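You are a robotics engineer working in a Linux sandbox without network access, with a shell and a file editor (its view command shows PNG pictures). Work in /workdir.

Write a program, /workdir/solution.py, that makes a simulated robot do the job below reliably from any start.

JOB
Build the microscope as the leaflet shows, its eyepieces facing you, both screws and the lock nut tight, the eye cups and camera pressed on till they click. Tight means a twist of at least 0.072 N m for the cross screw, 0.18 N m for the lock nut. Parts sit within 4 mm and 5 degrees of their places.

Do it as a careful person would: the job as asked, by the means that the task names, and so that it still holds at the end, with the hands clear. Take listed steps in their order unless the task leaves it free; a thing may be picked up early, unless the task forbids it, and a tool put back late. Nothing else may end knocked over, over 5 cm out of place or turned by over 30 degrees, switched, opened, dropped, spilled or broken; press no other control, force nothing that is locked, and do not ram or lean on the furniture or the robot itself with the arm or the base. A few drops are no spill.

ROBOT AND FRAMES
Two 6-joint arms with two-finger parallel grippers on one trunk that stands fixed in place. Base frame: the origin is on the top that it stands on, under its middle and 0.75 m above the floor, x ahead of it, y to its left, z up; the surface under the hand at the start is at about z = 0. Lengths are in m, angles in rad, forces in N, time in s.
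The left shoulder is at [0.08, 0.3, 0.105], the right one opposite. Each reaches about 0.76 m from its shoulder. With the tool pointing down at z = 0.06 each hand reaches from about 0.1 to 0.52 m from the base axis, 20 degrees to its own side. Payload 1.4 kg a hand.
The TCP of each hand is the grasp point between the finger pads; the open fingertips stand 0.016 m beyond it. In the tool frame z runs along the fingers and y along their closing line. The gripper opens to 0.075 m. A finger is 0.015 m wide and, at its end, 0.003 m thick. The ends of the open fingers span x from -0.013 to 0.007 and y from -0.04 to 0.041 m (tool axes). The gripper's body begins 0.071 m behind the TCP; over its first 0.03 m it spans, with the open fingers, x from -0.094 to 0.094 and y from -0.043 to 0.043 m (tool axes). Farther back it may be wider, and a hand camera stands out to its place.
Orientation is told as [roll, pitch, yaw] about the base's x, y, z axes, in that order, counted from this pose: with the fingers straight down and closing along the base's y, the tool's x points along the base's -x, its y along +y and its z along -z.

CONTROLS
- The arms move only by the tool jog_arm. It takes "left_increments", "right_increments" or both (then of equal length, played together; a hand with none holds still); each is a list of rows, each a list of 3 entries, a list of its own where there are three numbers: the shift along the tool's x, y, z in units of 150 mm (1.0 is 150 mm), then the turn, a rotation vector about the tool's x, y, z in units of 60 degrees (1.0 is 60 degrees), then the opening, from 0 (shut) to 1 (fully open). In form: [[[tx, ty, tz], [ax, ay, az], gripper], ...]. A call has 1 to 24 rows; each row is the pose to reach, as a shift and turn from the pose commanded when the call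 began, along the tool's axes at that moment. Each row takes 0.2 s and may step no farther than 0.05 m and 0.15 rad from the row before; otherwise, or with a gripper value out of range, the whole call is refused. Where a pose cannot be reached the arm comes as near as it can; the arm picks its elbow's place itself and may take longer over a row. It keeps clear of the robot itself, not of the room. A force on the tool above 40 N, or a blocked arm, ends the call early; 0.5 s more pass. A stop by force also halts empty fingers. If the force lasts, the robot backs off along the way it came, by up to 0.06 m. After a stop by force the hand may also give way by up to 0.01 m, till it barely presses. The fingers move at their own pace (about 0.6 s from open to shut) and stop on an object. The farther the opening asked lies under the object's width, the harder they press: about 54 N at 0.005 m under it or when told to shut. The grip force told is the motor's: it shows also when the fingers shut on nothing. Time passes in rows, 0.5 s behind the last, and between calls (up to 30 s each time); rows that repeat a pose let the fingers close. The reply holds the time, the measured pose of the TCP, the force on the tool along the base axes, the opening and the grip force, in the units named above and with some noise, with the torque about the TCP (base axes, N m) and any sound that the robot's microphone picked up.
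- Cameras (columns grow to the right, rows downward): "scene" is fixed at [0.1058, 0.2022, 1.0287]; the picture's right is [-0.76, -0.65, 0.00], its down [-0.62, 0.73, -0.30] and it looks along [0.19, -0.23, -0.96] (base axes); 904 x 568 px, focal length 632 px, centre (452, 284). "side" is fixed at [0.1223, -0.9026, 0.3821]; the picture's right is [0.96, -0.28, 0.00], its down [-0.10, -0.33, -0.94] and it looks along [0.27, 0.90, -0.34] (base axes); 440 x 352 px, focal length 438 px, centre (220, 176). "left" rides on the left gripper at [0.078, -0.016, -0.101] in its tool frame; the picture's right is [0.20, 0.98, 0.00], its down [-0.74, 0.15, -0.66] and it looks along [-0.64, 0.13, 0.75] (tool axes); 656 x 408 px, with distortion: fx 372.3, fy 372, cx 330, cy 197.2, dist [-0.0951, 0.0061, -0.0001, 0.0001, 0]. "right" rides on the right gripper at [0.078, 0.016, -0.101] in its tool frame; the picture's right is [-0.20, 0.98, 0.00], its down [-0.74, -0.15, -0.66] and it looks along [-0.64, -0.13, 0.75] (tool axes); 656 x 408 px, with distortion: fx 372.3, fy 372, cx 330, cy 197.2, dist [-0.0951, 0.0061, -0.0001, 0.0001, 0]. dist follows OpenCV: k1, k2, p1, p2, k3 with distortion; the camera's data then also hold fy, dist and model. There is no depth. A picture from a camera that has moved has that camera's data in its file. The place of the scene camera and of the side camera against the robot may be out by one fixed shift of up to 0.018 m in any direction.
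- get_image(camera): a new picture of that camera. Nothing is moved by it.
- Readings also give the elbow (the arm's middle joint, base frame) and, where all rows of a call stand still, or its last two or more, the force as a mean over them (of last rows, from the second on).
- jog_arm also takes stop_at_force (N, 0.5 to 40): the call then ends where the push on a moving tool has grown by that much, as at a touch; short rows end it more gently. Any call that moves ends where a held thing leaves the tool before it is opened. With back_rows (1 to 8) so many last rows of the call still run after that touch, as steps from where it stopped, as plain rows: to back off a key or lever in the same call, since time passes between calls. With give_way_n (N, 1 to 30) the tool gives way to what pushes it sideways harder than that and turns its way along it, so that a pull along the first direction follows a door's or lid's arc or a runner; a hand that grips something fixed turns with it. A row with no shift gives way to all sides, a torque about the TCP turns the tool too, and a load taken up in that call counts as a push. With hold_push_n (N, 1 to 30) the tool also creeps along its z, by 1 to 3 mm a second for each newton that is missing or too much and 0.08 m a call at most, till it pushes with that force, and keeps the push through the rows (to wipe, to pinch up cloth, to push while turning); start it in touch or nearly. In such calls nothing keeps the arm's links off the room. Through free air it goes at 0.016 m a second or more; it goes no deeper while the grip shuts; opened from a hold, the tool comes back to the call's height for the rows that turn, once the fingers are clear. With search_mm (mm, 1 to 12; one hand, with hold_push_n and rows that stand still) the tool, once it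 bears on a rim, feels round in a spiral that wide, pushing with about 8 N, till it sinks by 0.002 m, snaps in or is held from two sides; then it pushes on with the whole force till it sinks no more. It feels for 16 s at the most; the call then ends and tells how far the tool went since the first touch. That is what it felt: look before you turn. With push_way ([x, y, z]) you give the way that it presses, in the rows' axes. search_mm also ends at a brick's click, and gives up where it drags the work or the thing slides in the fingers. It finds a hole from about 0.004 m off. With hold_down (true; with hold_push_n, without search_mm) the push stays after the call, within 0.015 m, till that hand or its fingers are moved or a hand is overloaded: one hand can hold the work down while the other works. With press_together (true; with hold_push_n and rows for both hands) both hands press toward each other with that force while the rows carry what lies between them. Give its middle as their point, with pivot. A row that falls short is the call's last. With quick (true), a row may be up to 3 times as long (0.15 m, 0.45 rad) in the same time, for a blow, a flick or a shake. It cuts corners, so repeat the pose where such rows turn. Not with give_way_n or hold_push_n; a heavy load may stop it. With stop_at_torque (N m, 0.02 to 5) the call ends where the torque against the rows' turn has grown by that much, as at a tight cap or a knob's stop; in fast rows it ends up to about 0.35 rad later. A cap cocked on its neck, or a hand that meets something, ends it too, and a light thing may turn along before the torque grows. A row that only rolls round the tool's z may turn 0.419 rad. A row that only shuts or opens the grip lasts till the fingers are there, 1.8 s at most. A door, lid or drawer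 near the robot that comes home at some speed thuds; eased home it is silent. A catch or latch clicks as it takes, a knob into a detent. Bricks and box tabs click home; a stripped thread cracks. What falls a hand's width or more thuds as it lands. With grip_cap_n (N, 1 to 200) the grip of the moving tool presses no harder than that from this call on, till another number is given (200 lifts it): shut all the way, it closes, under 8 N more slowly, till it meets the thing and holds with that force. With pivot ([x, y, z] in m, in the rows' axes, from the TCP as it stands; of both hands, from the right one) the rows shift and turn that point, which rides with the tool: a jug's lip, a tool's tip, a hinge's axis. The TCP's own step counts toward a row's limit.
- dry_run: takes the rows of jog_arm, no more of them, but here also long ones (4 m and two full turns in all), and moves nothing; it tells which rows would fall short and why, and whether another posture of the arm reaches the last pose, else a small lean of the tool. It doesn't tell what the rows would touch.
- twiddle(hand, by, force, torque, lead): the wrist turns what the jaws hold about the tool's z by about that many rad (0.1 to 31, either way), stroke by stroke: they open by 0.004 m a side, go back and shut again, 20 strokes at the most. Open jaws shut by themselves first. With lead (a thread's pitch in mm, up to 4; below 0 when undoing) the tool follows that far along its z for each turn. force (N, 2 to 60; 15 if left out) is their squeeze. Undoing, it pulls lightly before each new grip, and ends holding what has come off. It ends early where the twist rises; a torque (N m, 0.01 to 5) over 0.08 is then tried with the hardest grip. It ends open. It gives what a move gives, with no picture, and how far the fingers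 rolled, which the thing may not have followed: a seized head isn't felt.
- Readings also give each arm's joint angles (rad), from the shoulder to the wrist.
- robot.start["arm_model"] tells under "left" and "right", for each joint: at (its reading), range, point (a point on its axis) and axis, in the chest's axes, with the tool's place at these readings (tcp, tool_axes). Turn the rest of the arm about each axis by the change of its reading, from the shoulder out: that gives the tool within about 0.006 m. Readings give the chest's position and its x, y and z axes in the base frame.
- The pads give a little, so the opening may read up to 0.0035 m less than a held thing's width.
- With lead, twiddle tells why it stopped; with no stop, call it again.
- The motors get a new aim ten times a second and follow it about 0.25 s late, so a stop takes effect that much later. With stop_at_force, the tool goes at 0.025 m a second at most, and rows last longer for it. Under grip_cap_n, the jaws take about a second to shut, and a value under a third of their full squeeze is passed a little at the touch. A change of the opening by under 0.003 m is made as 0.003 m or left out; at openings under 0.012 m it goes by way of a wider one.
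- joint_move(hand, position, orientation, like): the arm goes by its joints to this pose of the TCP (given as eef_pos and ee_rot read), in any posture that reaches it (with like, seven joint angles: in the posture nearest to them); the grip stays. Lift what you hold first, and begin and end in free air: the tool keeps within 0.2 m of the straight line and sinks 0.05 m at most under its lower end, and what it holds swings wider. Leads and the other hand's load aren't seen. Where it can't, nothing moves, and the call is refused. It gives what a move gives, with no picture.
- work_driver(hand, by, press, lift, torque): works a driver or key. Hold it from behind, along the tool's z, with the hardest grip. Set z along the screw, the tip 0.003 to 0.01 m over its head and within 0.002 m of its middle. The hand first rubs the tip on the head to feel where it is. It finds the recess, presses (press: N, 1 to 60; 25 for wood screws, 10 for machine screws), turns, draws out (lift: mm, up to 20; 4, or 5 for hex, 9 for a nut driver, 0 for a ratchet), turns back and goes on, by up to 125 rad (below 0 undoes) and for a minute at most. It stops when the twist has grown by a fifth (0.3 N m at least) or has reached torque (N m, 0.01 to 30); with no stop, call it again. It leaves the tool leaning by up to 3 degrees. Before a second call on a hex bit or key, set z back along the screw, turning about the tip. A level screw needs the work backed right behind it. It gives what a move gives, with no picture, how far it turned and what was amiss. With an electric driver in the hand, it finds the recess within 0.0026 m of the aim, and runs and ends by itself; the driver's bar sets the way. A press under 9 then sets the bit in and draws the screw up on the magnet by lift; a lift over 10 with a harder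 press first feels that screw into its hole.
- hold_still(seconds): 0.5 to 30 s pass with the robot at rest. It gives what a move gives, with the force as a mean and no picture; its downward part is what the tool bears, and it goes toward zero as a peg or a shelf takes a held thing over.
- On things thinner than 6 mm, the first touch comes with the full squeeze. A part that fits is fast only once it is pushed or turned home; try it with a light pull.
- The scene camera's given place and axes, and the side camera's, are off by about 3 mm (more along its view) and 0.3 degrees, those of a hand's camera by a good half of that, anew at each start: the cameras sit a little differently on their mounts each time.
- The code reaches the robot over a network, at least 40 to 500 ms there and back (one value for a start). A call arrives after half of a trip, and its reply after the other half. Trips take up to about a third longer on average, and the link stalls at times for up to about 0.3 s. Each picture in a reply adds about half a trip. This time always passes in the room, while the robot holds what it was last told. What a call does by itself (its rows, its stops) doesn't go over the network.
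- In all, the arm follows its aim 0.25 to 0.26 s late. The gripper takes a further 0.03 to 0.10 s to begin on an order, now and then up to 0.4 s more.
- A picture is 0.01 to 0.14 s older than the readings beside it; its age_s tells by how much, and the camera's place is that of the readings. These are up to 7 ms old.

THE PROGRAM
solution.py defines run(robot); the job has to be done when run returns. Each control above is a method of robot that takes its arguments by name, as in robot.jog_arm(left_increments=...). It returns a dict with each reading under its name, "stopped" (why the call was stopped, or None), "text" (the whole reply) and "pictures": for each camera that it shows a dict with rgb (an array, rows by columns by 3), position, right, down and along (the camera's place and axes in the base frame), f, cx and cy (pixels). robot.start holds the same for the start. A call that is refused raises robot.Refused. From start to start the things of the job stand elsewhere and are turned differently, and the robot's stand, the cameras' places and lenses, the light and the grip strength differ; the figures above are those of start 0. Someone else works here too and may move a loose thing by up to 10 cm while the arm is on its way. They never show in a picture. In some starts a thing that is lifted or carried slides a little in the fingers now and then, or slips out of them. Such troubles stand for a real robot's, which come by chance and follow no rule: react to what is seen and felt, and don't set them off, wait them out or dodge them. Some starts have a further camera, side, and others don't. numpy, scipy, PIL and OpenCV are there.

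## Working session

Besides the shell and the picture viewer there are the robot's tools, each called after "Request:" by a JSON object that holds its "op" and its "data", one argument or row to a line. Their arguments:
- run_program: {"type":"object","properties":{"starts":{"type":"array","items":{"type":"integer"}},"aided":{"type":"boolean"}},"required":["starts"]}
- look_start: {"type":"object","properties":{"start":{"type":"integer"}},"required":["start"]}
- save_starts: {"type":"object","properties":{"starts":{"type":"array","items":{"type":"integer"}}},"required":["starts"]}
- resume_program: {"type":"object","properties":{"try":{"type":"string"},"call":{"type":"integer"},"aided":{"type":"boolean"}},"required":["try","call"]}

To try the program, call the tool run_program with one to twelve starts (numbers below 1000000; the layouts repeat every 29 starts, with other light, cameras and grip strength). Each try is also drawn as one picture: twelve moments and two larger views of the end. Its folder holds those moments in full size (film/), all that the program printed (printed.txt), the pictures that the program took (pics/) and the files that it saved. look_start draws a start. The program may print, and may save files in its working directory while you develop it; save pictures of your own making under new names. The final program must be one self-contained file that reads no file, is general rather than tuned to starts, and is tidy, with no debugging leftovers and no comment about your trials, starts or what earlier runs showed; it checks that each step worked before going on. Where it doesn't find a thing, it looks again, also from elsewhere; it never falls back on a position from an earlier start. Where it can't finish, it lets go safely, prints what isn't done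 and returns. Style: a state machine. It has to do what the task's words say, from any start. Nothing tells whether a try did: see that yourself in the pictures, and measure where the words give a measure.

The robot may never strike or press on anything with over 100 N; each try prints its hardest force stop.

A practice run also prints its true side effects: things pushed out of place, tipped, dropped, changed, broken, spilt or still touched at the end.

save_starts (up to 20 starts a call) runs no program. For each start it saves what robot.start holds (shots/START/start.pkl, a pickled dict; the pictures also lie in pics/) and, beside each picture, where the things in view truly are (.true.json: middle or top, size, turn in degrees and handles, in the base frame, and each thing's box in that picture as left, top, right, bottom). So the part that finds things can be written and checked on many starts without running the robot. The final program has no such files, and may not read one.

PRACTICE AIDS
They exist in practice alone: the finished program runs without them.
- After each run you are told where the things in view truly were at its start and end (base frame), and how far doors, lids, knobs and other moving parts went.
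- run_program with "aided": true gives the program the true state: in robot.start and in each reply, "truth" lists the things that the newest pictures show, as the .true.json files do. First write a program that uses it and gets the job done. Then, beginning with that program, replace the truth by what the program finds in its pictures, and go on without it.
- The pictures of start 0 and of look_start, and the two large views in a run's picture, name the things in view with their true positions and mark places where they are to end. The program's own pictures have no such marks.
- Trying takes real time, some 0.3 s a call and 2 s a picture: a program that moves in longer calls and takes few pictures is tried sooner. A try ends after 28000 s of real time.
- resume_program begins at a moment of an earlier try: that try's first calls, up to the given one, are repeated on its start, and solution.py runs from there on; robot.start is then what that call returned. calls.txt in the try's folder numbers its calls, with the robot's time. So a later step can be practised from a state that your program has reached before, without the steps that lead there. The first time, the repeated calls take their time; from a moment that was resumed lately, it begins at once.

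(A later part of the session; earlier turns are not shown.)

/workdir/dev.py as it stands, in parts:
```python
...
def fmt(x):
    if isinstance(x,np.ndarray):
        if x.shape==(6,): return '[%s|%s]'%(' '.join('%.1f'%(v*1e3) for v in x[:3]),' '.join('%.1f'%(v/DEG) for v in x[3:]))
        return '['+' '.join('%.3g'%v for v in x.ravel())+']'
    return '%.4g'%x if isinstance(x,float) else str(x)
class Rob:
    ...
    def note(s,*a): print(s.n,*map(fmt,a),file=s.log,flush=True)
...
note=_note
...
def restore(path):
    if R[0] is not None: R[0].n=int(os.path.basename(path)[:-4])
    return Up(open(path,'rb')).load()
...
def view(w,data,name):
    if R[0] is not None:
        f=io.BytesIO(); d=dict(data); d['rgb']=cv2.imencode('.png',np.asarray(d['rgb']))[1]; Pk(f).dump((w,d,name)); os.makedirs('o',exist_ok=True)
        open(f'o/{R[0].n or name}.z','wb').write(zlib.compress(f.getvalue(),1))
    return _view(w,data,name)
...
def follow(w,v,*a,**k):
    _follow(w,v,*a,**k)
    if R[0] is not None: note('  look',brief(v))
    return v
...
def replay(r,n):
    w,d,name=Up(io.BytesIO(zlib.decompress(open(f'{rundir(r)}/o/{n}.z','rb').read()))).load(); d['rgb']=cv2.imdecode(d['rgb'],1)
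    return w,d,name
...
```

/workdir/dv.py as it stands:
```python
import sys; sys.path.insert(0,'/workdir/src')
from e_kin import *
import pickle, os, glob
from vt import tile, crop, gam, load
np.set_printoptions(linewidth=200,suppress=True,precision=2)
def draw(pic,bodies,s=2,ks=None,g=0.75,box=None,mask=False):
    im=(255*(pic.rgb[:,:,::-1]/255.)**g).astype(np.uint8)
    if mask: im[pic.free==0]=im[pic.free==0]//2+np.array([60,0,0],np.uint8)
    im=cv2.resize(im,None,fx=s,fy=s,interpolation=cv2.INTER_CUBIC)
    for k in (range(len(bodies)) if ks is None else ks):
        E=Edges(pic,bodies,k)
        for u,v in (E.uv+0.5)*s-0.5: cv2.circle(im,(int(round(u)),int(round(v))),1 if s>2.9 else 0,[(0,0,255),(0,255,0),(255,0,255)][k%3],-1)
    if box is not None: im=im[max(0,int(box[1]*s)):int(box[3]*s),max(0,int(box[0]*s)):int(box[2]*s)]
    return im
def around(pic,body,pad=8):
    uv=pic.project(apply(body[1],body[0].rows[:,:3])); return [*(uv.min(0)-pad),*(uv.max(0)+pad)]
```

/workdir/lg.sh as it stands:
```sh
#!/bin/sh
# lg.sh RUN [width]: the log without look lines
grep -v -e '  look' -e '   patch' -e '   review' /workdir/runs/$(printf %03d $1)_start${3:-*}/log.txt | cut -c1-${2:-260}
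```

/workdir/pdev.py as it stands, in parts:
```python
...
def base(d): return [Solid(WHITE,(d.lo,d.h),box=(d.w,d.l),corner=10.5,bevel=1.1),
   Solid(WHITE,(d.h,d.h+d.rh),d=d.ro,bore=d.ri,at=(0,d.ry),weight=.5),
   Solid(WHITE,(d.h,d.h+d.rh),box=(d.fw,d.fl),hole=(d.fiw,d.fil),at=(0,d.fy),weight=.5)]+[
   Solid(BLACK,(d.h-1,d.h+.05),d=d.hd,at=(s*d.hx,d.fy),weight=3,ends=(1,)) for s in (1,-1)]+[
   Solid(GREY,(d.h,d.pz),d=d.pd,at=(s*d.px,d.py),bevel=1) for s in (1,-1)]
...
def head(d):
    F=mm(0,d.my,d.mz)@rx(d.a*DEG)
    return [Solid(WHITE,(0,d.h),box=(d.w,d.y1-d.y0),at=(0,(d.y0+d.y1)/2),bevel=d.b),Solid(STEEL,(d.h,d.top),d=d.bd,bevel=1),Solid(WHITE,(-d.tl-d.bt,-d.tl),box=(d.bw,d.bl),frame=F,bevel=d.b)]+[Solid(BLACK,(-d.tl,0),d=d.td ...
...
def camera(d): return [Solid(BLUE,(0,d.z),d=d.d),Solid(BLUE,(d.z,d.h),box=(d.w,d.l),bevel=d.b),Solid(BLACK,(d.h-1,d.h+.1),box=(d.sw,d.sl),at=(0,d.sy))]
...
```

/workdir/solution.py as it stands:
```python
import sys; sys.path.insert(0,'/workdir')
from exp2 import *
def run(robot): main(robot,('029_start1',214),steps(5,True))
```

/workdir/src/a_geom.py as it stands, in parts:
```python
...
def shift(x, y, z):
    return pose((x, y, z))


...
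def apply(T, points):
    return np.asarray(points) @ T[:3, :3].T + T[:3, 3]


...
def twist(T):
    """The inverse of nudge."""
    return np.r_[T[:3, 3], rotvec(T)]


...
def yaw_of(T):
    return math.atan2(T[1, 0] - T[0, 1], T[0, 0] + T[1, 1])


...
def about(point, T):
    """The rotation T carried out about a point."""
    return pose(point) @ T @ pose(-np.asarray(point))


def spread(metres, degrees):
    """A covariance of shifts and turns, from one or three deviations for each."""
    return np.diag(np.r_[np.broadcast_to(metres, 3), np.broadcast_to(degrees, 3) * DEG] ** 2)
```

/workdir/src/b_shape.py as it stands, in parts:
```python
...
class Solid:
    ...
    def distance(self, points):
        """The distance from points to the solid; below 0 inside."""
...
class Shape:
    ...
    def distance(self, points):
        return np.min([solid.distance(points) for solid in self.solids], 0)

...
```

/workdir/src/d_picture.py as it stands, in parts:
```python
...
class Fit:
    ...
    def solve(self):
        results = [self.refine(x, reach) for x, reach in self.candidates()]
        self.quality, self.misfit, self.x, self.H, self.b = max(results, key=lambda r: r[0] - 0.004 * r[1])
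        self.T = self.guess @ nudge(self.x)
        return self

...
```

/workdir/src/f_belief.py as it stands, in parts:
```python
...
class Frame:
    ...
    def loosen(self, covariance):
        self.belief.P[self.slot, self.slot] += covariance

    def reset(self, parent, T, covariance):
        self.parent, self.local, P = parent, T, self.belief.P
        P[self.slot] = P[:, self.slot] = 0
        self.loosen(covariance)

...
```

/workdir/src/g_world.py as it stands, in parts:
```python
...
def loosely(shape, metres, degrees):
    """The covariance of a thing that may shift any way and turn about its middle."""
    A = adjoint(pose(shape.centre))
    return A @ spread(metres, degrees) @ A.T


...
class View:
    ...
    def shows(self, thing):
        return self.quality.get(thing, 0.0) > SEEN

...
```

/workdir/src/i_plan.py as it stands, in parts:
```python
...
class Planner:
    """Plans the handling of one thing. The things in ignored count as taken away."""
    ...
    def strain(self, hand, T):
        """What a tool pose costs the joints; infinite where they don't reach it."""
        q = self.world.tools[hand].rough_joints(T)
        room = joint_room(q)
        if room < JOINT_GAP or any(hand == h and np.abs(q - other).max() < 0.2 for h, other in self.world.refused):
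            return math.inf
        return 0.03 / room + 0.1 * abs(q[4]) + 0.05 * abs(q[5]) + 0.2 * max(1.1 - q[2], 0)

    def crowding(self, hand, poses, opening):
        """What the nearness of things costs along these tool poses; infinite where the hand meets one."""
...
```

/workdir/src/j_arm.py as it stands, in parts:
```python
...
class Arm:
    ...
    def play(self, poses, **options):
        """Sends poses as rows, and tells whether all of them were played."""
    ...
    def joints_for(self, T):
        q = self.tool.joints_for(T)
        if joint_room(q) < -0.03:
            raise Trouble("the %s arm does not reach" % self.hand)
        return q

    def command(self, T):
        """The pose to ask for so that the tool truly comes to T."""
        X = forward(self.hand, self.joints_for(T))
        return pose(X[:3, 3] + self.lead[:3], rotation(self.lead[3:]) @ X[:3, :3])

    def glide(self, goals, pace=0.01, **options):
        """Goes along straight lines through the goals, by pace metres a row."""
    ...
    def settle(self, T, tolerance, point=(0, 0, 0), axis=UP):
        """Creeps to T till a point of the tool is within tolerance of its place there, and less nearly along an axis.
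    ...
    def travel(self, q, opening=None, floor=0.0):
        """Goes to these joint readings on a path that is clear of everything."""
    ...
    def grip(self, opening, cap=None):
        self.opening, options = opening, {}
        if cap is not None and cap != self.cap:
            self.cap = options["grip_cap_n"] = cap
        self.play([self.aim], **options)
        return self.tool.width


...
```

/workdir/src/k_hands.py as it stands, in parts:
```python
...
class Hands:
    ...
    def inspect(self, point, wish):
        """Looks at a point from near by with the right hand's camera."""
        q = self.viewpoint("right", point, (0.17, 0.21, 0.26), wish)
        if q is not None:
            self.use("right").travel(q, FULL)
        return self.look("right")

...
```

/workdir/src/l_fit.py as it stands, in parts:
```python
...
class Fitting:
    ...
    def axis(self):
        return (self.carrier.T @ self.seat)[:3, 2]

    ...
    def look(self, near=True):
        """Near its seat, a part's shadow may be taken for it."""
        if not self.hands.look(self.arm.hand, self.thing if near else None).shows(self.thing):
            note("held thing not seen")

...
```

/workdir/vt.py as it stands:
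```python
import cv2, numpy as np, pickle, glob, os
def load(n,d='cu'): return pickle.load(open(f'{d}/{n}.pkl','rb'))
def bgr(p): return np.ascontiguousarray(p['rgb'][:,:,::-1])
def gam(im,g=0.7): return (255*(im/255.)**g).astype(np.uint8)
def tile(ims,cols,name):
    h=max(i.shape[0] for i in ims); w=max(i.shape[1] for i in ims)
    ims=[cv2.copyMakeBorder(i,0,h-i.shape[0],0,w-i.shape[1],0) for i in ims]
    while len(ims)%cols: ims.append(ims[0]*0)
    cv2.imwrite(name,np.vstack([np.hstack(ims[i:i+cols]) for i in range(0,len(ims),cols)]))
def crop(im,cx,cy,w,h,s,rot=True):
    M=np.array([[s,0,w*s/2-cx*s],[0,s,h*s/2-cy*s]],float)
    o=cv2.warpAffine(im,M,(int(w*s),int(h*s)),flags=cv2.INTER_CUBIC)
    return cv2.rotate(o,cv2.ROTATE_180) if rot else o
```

View /workdir/runs/030_start1/film/11_475s.png

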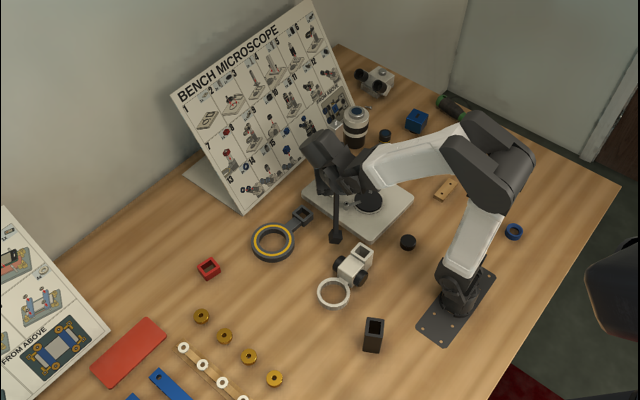

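```bash
cd /workdir; cat > t26.py <<'E'
from dev import *
for n in (217,225,287):
    w,d,name=replay('30',n); v=w.follow(w.view(d,name)); c=[t for t in w.things if t.kind is COLUMN][0]; tool=w.tools['right']
    best=None
    for a in (-4,-3,-2,0,2,3,4):
        c.reset(w.base,STEPS[3].seat@about((0,20*MM*np.sign(-a),0),rx(a*DEG)),spread(1*MM,1.))
        f=w.fit(v,c).solve()
        if best is None or f.quality>best[0]: best=(f.quality,v.camera.T@f.T)
    q,T=best; print(n,'q %.2f'%q,fmt(twist(inv(w.base.T@STEPS[3].seat)@T)),'width',tool.width)
    X=inv(T)@tool.T; o=tool.width/2
    for lab,pts in dict(hull=[(x,s*(o*1e3+t),z) for z in np.linspace(16,-58,40) for x in np.linspace(7,np.interp(-z,(-16,58),(-6,-94)),12) for t in (0,np.interp(-z,(-16,50),(3,24))) for s in (1,-1)],
        vis=[(x,s*(o*1e3+t),z) for z in np.linspace(16,-58,40) for x in np.linspace(7,np.interp(-z, (-16, 10, 35, 58), (-6, -19, -38, -94)),12) for t in (0,np.interp(-z, (-16, 10, 50), (3, 6.5, 24))) for s in (1,-1)],
        rail=[(x,y,z) for x in (-94,-80) for y in np.linspace(-52,52,30) for z in (-59,-71,-85)]).items():
        P=np.array(pts)*MM; dd=COLUMN.shape.solids[1].distance(apply(X,P)); k=dd.argmin(); print('  ',lab,'%.1f'%(dd[k]*1e3),(P[k]*1e3).round(),(apply(X,P[k])*1e3).round())
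E
python3 t26.py
```

```text
217 q 0.63 [0.5 0.3 3.0|-3.1 -0.1 0.1] width 0.0246
   hull -0.7 [-31. -22.  -5.] [-11.  -9.  56.]
   vis 4.3 [ -6. -15.  16.] [-16.  -3.  24.]
   rail 4.7 [-94. -20. -59.] [-15. -14. 139.]
225 q 0.66 [0.3 0.1 2.9|-3.0 0.2 0.1] width 0.0179
   hull 0.2 [-44. -22. -16.] [-12. -10.  70.]
   vis 7.3 [ -6. -12.  16.] [-19.  -1.  21.]
   rail 5.3 [-94. -20. -59.] [-16. -14. 136.]
287 q 0.64 [0.2 0.3 3.1|-3.1 0.1 0.1] width 0.0179
   hull -0.3 [-38. -20. -11.] [-12.  -9.  60.]
   vis 5.8 [ -6. -12.  16.] [-18.  -1.  19.]
   rail 4.7 [-94. -20. -59.] [-14. -14. 134.]
```

```bash
cd /workdir; cat > src/m_turn.py <<'E'
from l_fit import *
# ---------------------------------------------------------------------------------------------
# Running a screw or a nut down. The tool can't stand upright over either, so the leaning hand
# rolls the head along its pads, and tightens it by swinging round the thread's axis.

TIP_SLOPE = 40 * DEG


class Turning:
    def __init__(self, hands, step, carrier, thing):
        self.hands, self.step, self.carrier, self.thing = hands, step, carrier, thing
        self.arm, self.head = hands.arms["right"], step.kind.shape.solids[-1]
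        self.width = 2 * self.head.outer[0]
        self.opening = self.width + 5 * MM
        self.planner = Planner(hands.world, thing)

    def goal(self, hold, angle, ahead=0.0, aside=0.0, up=0.0):
        """The tool's pose with the fingers' lowest corner on the axis, just over the face that the head comes down on."""
        lean, flip = hold
        face = self.head.T[2, 3] - self.head.height
        return (self.carrier.T @ self.step.seat @ rz(angle) @ shift(ahead, aside, face + 0.5 * MM + up)
                @ ry(-lean) @ DOWN @ rz(flip) @ mm(6 if flip else -7, 0, -16))

    def free(self, poses):
        return (all(self.planner.strain("right", T) < math.inf for T in poses)
                and self.planner.crowding("right", poses, self.opening + 2 * MM) < math.inf)

    def holds(self):
        return [(lean * DEG, flip) for lean in (5, 10, 15, 20, 27, 33, 39, 45, 51, 54, 57, 64) for flip in (0, math.pi)]

    def stretch(self, hold, height):
        """From where to where the hand may go ahead with a pad still on the head."""
        lean, flip = hold
        behind, before = (TIP_SLOPE - lean, lean) if flip else (math.pi / 2 - lean, lean)
        depth = 2 * self.head.height + height - 1.5 * MM
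        return -min(depth / math.tan(before), 10 * MM), min(depth / math.tan(max(behind, 0.01)), 10 * MM)

    def plan_rubbing(self):
        options = []
        for hold in self.holds():
            for angle in np.arange(0, 360, 6) * DEG:
                ends = self.stretch(hold, 3 * MM)
                poses = [self.goal(hold, angle, ahead, aside) for ahead in ends for aside in (-3.5 * MM, 3.5 * MM)] + [self.goal(hold, angle, up=HOVER)]
                if self.free(poses):
                    cost = self.planner.strain("right", poses[-1]) + self.planner.crowding("right", poses, self.opening)
                    options.append((cost - 150 * np.ptp(self.stretch(hold, 0.0)), hold, angle))
        note("   rubbing", len(options), *[(round(c, 1), round(h[0] / DEG), round(h[1]), round(a / DEG)) for c, h, a in sorted(options)[:5]])
        return min(options)[1:] if options else None

    def plan_swing(self):
        """The hold with the longest free swing, and the angles at which that begins and ends."""
        options, angles = [], np.arange(360, 0, -4) * DEG
        for hold in self.holds():
            free = [self.free([self.goal(hold, a, up=up) for up in (0, self.step.short + 5 * MM)]) for a in angles]
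            count, k = max((next((n for n in range(40) if not free[(k + n) % len(free)]), 40), k) for k in range(len(free)))
            options.append((count - 3 * hold[0], hold, angles[k], angles[k] - (count - 1) * 4 * DEG))
        return max(options)[1:]

    @property
    def height(self):
        return twist(inv(self.step.seat) @ self.thing.local)[2]

    def measure(self):
        self.thing.loosen(spread(np.array([0.1, 0.1, 1.5]) * MM, np.array([0.3, 0.3, 0.01])))
        view = self.hands.inspect(apply(self.thing.T, self.head.T[:3, 3]), lambda ray: abs(ray[2] + 0.2) + 0.5 * ray @ self.outward)
        note("  measured", view.shows(self.thing), twist(inv(self.step.seat) @ self.thing.local), self.carrier.T[:2, 3] * 1000, yaw_of(self.carrier.T) / DEG)

    @property
    def outward(self):
        return self.carrier.T[:3, 0] * np.sign(self.step.seat[0, 3])

    def approach(self, hold, angle, up=0.0):
        arm, above = self.arm, self.goal(hold, angle, up=self.step.short + 5 * MM)
        arm.travel(arm.joints_for(self.goal(hold, angle, up=HOVER)), self.opening)
        self.hands.look("right", self.thing)
        arm.settle(self.goal(hold, angle, up=self.step.short + 5 * MM), 0.7 * MM)
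        arm.glide([self.goal(hold, angle, up=up)], 3 * MM)
        self.hands.look("right", self.thing)
        arm.settle(self.goal(hold, angle, up=up), 0.5 * MM, (0, 0, 16 * MM))

    def rub(self, hold, angle, drop):
        """Rolls the head clockwise, by one pad going back and the other going ahead, till it should have sunk by drop."""
        arm, height, pitch = self.arm, self.height, 0.8 * MM
        self.approach(hold, angle)
        aside, places, goal = (self.opening - self.width) / 2 + 1.8 * MM, [], height - drop
        while height > goal:
            back, ahead = self.stretch(hold, max(height, 0.0))
            n = int((ahead - back) / (6 * MM)) + 1
            for side, (a, b) in ((1, (ahead, back)), (-1, (back, ahead))):
                places += [(a, 0.0), (a, side * aside), (a, side * aside)] + [(s, side * aside) for s in np.linspace(a, b, n + 1)[1:]]
            height -= 2 * (ahead - back) / (math.pi * self.width) * pitch
        note("  rub", len(places))
        arm.play([arm.command(self.goal(hold, angle, *place)) for place in places + [(0.0, 0.0)]])
        arm.glide([self.goal(hold, angle, up=HOVER)], 4 * MM)

    def swing(self, hold, start, end, up, step=0.12, **options):
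        angles = np.linspace(start, end, int(abs(end - start) / step) + 2)
        return self.arm.play([self.arm.command(self.goal(hold, a, up=up)) for a in angles[1:]], **options)

    def stroke(self, hold, first, last, cap):
        arm = self.arm
        arm.settle(self.goal(hold, first), 0.7 * MM, (0, 0, 16 * MM))
        width = arm.grip(0, cap)
        f0, t0 = arm.force, arm.reply["right_wrist_torque"]
        self.swing(hold, first, last, 0.0, 0.08)
        note("  stroke", cap, width, arm.tool.width, arm.reply["right_grip_force"], f0, arm.force, np.array(t0), np.array(arm.reply["right_wrist_torque"]), twist(inv(self.goal(hold, last)) @ arm.tool.T))
        arm.grip(self.opening)
        self.swing(hold, last, first, 0.5 * MM)

    def run(self):
        rubbing = self.plan_rubbing()
        self.measure()
        for _ in range(4):
            self.rub(*rubbing, min(self.height + 1 * MM, 4 * MM))
            self.measure()
            if self.height < 0.4 * MM:
                break
E
cat > t25.py <<'E'
from dev import *
H,built,st=restore('runs/029_start1/ck/214.pkl'); w=H.world
built['column'].local=STEPS[3].seat.copy()
for k in (4,5):
    t0=time.time(); T=Turning(H,STEPS[k],built['base'],st); T.plan_rubbing(); h,a,b=T.plan_swing(); print(h[0]/DEG,h[1],a/DEG,b/DEG,time.time()-t0)
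E
python3 t25.py
```

```text
   rubbing 6 (np.float64(0.1), 51, 0, 12) (np.float64(0.1), 51, 0, 18) (np.float64(0.1), 51, 0, 6) (np.float64(0.2), 57, 0, 30) (np.float64(0.2), 51, 0, 24)
51.0 0 44.0 -4.000000000000005 2.472350835800171
   rubbing 1 (np.float64(0.3), 51, 0, 156)
14.999999999999998 3.141592653589793 160.0 131.99999999999997 2.457888603210449
```

Request:
{"op": "resume_program", "data": {
  "try": "029_start1",
  "call": 214
}}

```text
start 1: the program ran to its end; ended at 501 s after 76 calls; force stops 0; side effects: none; picture: runs/031_start1/film.png
truly, at the start (base frame, m): microscope base middle [0.361, -0.376, 0.015], turned -92.0 degrees; stage disc middle [0.166, -0.244, 0.004], turned 85.0 degrees; stage clip middle [0.087, -0.442, 0.009], turned -126.0 degrees; stage clip middle [0.15, -0.45, 0.009], turned 165.0 degrees; upright column middle [0.607, -0.025, 0.089], turned -122.0 degrees; long spacer middle [0.137, -0.125, 0.035], turned 121.0 degrees; ring lamp middle [0.422, -0.201, 0.01], turned 177.0 degrees; short spacer middle [0.478, -0.041, 0.01], turned 79.0 degrees; focus arm middle [0.253, -0.194, 0.025], turned -179.0 degrees; zoom barrel middle [0.471, -0.511, 0.051], turned 90.0 degrees; binocular head middle [0.546, -0.698, 0.031], turned 175.0 degrees; eyepiece middle [0.214, -0.631, 0.022], turned -93.0 degrees; eyepiece middle [0.41, -0.546, 0.022], turned -99.0 degrees; camera tube middle [0.3, -0.55, 0.021], turned 162.0 degrees; cross screw middle [0.517, -0.628, 0.004], turned 10.0 degrees; cross screw middle [0.31, -0.627, 0.004], turned 24.0 degrees
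truly, at the end (base frame, m): microscope base middle [0.361, -0.376, 0.015], turned -92.0 degrees; stage disc middle [0.331, -0.375, 0.022], turned 80.0 degrees; stage clip middle [0.35, -0.342, 0.027], turned -119.0 degrees; stage clip middle [0.347, -0.409, 0.027], turned 116.0 degrees; upright column middle [0.421, -0.378, 0.107], turned 88.0 degrees; long spacer middle [0.137, -0.125, 0.035], turned 121.0 degrees; ring lamp middle [0.422, -0.201, 0.01], turned 177.0 degrees; short spacer middle [0.478, -0.041, 0.01], turned 79.0 degrees; focus arm middle [0.253, -0.194, 0.025], turned -179.0 degrees; zoom barrel middle [0.471, -0.511, 0.051], turned 90.0 degrees; binocular head middle [0.546, -0.698, 0.031], turned 175.0 degrees; eyepiece middle [0.214, -0.631, 0.022], turned -93.0 degrees; eyepiece middle [0.41, -0.546, 0.022], turned -99.0 degrees; camera tube middle [0.3, -0.55, 0.021], turned 162.0 degrees; cross screw middle [0.517, -0.628, 0.004], turned 10.0 degrees; cross screw middle [0.422, -0.346, 0.025], turned 119.0 degrees
```

```bash
cd /workdir; cut -c1-200 runs/031_start1/log.txt
```

```text
214 ===== left screw
214    rubbing 6 (np.float64(0.1), 51, 0, 12) (np.float64(0.1), 51, 0, 18) (np.float64(0.1), 51, 0, 6) (np.float64(0.2), 57, 0, 30) (np.float64(0.2), 51, 0, 24)
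217   look base:229/0.82 barre:192/0.86 colum:121/0.62 clip:67/0.76 eyepi:54/0.78 disc:52/0.91 block:46/0.68 lamp:43/0.24 camer:34/0.75 head:29/0.62 eyepi:27/0.84 cup:25/0.89 clip:23/0.85 tube:16/0.46
217   measured True [-0.6 0.2 7.8|-0.1 0.1 15.0] [368 -379] -92.18
219   look base:194/0.81 barre:117/0.91 clip:80/0.77 eyepi:59/0.75 colum:58/0.22 disc:58/0.94 clip:44/0.76 block:43/0.44 cup:39/0.90 tube:37/0.56 head:36/0.69 camer:28/0.85 eyepi:14/0.72 screw:13/0.43
222   look base:137/0.73 barre:85/0.90 clip:49/0.83 disc:44/0.86 eyepi:44/0.71 head:35/0.67 tube:33/0.40 cup:32/0.70 colum:30/0.18 clip:28/0.67 camer:18/0.73 screw:10/0.35
227   rub 62
234   look base:306/0.87 barre:179/0.88 colum:132/0.48 lamp:100/0.43 clip:56/0.76 eyepi:50/0.74 disc:43/0.91 block:42/0.73 cup:31/0.90 camer:31/0.74 head:32/0.57 eyepi:24/0.85 clip:20/0.82 screw:9/0.5
234   measured True [-0.7 0.1 7.6|-0.2 0.3 15.0] [368 -379] -92.19
236   look base:192/0.82 barre:110/0.89 clip:80/0.79 eyepi:59/0.74 disc:58/0.95 colum:53/0.29 block:43/0.44 clip:43/0.80 cup:39/0.90 tube:37/0.57 head:35/0.68 camer:28/0.85 eyepi:15/0.77 screw:13/0.44
240   look base:136/0.75 barre:82/0.89 clip:49/0.79 disc:45/0.90 head:35/0.71 tube:33/0.47 cup:32/0.69 eyepi:33/0.66 colum:30/0.22 clip:28/0.63 camer:19/0.76 screw:10/0.48
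244   rub 60
251   look base:303/0.88 barre:178/0.87 colum:130/0.48 lamp:102/0.43 clip:55/0.77 eyepi:49/0.73 block:42/0.72 disc:39/0.95 cup:31/0.90 camer:31/0.74 head:32/0.60 eyepi:24/0.85 clip:18/0.82 screw:9/0.4
251   measured True [-0.7 0.1 7.3|-0.4 0.4 15.0] [368 -379] -92.2
253   look base:192/0.81 barre:111/0.91 clip:80/0.71 eyepi:59/0.73 disc:58/0.96 colum:54/0.28 clip:43/0.76 block:43/0.44 cup:39/0.90 tube:37/0.56 head:36/0.68 camer:28/0.88 eyepi:17/0.75 screw:13/0.52
257   look base:125/0.75 barre:85/0.92 clip:50/0.82 disc:43/0.95 head:35/0.73 tube:33/0.42 cup:32/0.70 colum:30/0.19 eyepi:30/0.67 clip:28/0.56 camer:19/0.75 screw:10/0.43
265   rub 58
271   look base:305/0.88 barre:177/0.87 colum:133/0.47 lamp:101/0.41 clip:56/0.75 eyepi:50/0.75 disc:42/0.95 block:42/0.72 head:32/0.60 cup:31/0.90 camer:31/0.74 eyepi:26/0.85 clip:19/0.80 tube:9/0.50
271   measured True [-0.8 0.0 7.1|-0.4 0.7 15.0] [368 -379] -92.2
273   look base:195/0.81 barre:118/0.90 clip:79/0.78 eyepi:59/0.76 disc:58/0.95 colum:53/0.34 block:43/0.45 clip:42/0.77 cup:38/0.90 tube:37/0.58 head:35/0.69 camer:28/0.86 eyepi:17/0.73 screw:13/0.48
279   look base:114/0.73 barre:89/0.88 clip:51/0.82 head:36/0.68 disc:34/0.92 tube:35/0.58 cup:31/0.70 eyepi:30/0.60 colum:29/0.18 clip:29/0.71 camer:19/0.73 screw:9/0.40
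284   rub 58
290   look base:303/0.88 barre:178/0.87 colum:132/0.48 lamp:101/0.43 clip:56/0.76 eyepi:50/0.72 block:42/0.74 disc:40/0.93 head:32/0.58 cup:31/0.89 camer:31/0.76 eyepi:24/0.85 clip:19/0.82 screw:9/0.5
290   measured True [-0.8 -0.0 7.0|-0.4 0.9 15.0] [368 -379] -92.2
290 == checkpoint done t=501
```

```bash
cd /workdir; python3 ov.py 31 217 222 234 -s 2.2 -k screw -c 0,0,210,200
```

```text
217 base:229/0.82 barre:192/0.86 colum:121/0.62 clip:67/0.76 eyepi:54/0.78 disc:52/0.91 block:46/0.68 lamp:43/0.24 camer:34/0.75 head:29/0.62 eyepi:27/0.84 cup:25/0.89 clip:23/0.85 tube:16/0.46 screw:12/0.61
222 base:137/0.73 barre:85/0.90 clip:49/0.83 disc:44/0.86 eyepi:44/0.71 head:35/0.67 tube:33/0.40 cup:32/0.70 colum:30/0.18 clip:28/0.67 camer:18/0.73 screw:10/0.35
234 base:306/0.87 barre:179/0.88 colum:132/0.48 lamp:100/0.43 clip:56/0.76 eyepi:50/0.74 disc:43/0.91 block:42/0.73 cup:31/0.90 camer:31/0.74 head:32/0.57 eyepi:24/0.85 clip:20/0.82 screw:9/0.50 tube:9/0.39
```

View /workdir/v/a.png

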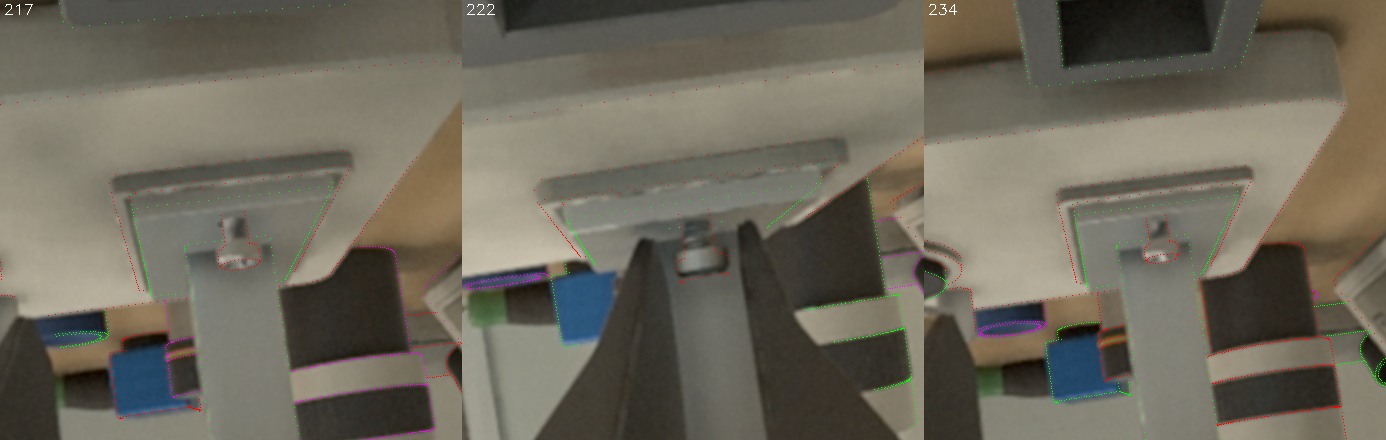

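```bash
cd /workdir; cat > exp3.py <<'E'
from exp2 import *
def yaw(rob,H):
    rob.get_image(camera='right')
    return [(t['yaw'],t['centre'][2]) for t in rob.truth if t['name']=='cross screw' and t['centre'][2]>.01]
def body(rob,H,built,st):
    w=H.world; built['column'].reset(w.base,STEPS[3].seat.copy(),loosely(COLUMN.shape,.1*MM,.05))
    T=Turning(H,STEPS[4],built['base'],st); hold,angle=T.plan_rubbing(); arm=T.arm
    T.approach(hold,angle); note(yaw(rob,H))
    def go(*places):
        arm.play([arm.command(T.goal(hold,angle,*p)) for p in places])
        S=T.carrier.T@T.step.seat@rz(angle); c=apply(inv(S)@arm.tool.T,np.array([7,0,16])*MM)*1e3-[0,0,15.5]
        return c, S[:3,:3].T@arm.force
    for over in (2,3,4.5):
        for side,(a,b) in ((1,(6,-6)),(-1,(-6,6))):
            y=side*(2.5+over)*MM
            go((a*MM,0)); r=go((a*MM,y/2),(a*MM,y)); r2=go(*[(s*MM,y) for s in np.linspace(a,b,5)[1:]])
            note(over,side,*r,*r2,yaw(rob,H))
    go((0,0))
E
printf "import sys; sys.path.insert(0,'/workdir')\nfrom exp3 import *\ndef run(robot): main(robot,('029_start1',214),body)\n" > solution.py
```

```text
(no output)
```

Request:
{"op": "resume_program", "data": {
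  "try": "029_start1",
  "call": 214,
  "aided": true
}}

```text
start 1: the program ran to its end; ended at 415 s after 40 calls; force stops 0; side effects: mi column is still touched; picture: runs/032_start1/film.png
truly, at the start (base frame, m): microscope base middle [0.361, -0.376, 0.015], turned -92.0 degrees; stage disc middle [0.166, -0.244, 0.004], turned 85.0 degrees; stage clip middle [0.087, -0.442, 0.009], turned -126.0 degrees; stage clip middle [0.15, -0.45, 0.009], turned 165.0 degrees; upright column middle [0.607, -0.025, 0.089], turned -122.0 degrees; long spacer middle [0.137, -0.125, 0.035], turned 121.0 degrees; ring lamp middle [0.422, -0.201, 0.01], turned 177.0 degrees; short spacer middle [0.478, -0.041, 0.01], turned 79.0 degrees; focus arm middle [0.253, -0.194, 0.025], turned -179.0 degrees; zoom barrel middle [0.471, -0.511, 0.051], turned 90.0 degrees; binocular head middle [0.546, -0.698, 0.031], turned 175.0 degrees; eyepiece middle [0.214, -0.631, 0.022], turned -93.0 degrees; eyepiece middle [0.41, -0.546, 0.022], turned -99.0 degrees; camera tube middle [0.3, -0.55, 0.021], turned 162.0 degrees; cross screw middle [0.517, -0.628, 0.004], turned 10.0 degrees; cross screw middle [0.31, -0.627, 0.004], turned 24.0 degrees
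truly, at the end (base frame, m): microscope base middle [0.361, -0.376, 0.015], turned -92.0 degrees; stage disc middle [0.331, -0.375, 0.022], turned 80.0 degrees; stage clip middle [0.35, -0.342, 0.027], turned -119.0 degrees; stage clip middle [0.347, -0.409, 0.027], turned 116.0 degrees; upright column middle [0.421, -0.378, 0.107], turned 88.0 degrees; long spacer middle [0.137, -0.125, 0.035], turned 121.0 degrees; ring lamp middle [0.422, -0.201, 0.01], turned 177.0 degrees; short spacer middle [0.478, -0.041, 0.01], turned 79.0 degrees; focus arm middle [0.253, -0.194, 0.025], turned -179.0 degrees; zoom barrel middle [0.471, -0.511, 0.051], turned 90.0 degrees; binocular head middle [0.546, -0.698, 0.031], turned 175.0 degrees; eyepiece middle [0.214, -0.631, 0.022], turned -93.0 degrees; eyepiece middle [0.41, -0.546, 0.022], turned -99.0 degrees; camera tube middle [0.3, -0.55, 0.021], turned 162.0 degrees; cross screw middle [0.517, -0.628, 0.004], turned 10.0 degrees; cross screw middle [0.422, -0.346, 0.025], turned 76.0 degrees
```

```bash
cd /workdir; ./lg.sh 32
```

```text
214    rubbing 6 (np.float64(0.1), 51, 0, 12) (np.float64(0.1), 51, 0, 18) (np.float64(0.1), 51, 0, 6) (np.float64(0.2), 57, 0, 30) (np.float64(0.2), 51, 0, 24)
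229 [(115.0, 0.025)]
233 2 1 [6.26 2.69 0.179] [0.602 -4.16 3.8] [-2.49 2.84 0.0889] [1.98 -2.07 3.9] [(112.0, 0.025)]
237 2 -1 [-3.71 -2.27 0.242] [-0.153 3.78 4.9] [5.99 -2.55 0.106] [-0.555 -0.311 7] [(107.0, 0.025)]
241 3 1 [7.39 2.7 0.483] [0.705 -3.57 3.8] [-2.87 2.77 0.435] [1.99 -3.19 4.1] [(97.0, 0.025)]
245 3 -1 [-3.49 -2.64 0.428] [0.241 3.71 4.9] [5.23 -2.59 0.581] [-1.76 3.86 6.6] [(93.0, 0.025)]
249 4.5 1 [7.49 2.59 0.273] [0.094 -4.18 5.5] [-3.06 2.87 0.452] [1.95 -4.6 3.4] [(86.0, 0.025)]
253 4.5 -1 [-3.71 -2.97 0.481] [0.524 4.17 5.4] [4.85 -2.91 0.416] [-1.14 0.4 5.6] [(76.0, 0.025)]
```

```bash
cd /workdir; ls; wc -l src/*.py *.py | tail -60
```

```text
__pycache__
b0.pkl
b1.pkl
ba_14_0.pkl
ba_14_5.pkl
cu
dev.py
devlib.py
dims.json
dv.py
exp1.py
exp2.py
exp3.py
f1.py
f2.py
f3.py
f4.py
f5.py
fitdev.py
lg.sh
ov.py
pdev.py
pics
r16.sh
rs.sh
runs
shots
solution.py
src
start0
t1.py
t10.py
t11.py
t12.py
t13.py
t14.py
t15.py
t16.py
t17.py
t18.py
t19.py
t2.py
t20.py
t21.py
t22.py
t23.py
t24.py
t25.py
t26.py
t3.py
t4.py
t5.py
t6.py
t7.py
t8.py
t9.py
tab.py
v
views.pkl
vis.py
vt.py
   125 src/a_geom.py
   187 src/b_shape.py
   145 src/c_parts.py
   209 src/d_picture.py
   125 src/e_kin.py
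   179 src/f_belief.py
   178 src/g_world.py
   234 src/h_find.py
   122 src/h_space.py
   155 src/i_plan.py
   130 src/j_arm.py
   175 src/k_hands.py
    95 src/l_fit.py
   117 src/m_turn.py
    76 dev.py
   112 devlib.py
    16 dv.py
    49 exp1.py
    50 exp2.py
    18 exp3.py
    26 f1.py
    17 f2.py
    21 f3.py
    60 f4.py
    16 f5.py
    68 fitdev.py
    21 ov.py
    63 pdev.py
     3 solution.py
    47 t1.py
    32 t10.py
    38 t11.py
    16 t12.py
    13 t13.py
    14 t14.py
    23 t15.py
    24 t16.py
    16 t17.py
    32 t18.py
    11 t19.py
    36 t2.py
    10 t20.py
    17 t21.py
    14 t22.py
     9 t23.py
    14 t24.py
     5 t25.py
    14 t26.py
    51 t3.py
     9 t4.py
    14 t5.py
    33 t6.py
    41 t7.py
    13 t8.py
     7 t9.py
    11 tab.py
   231 vis.py
    13 vt.py
  3600 total
```

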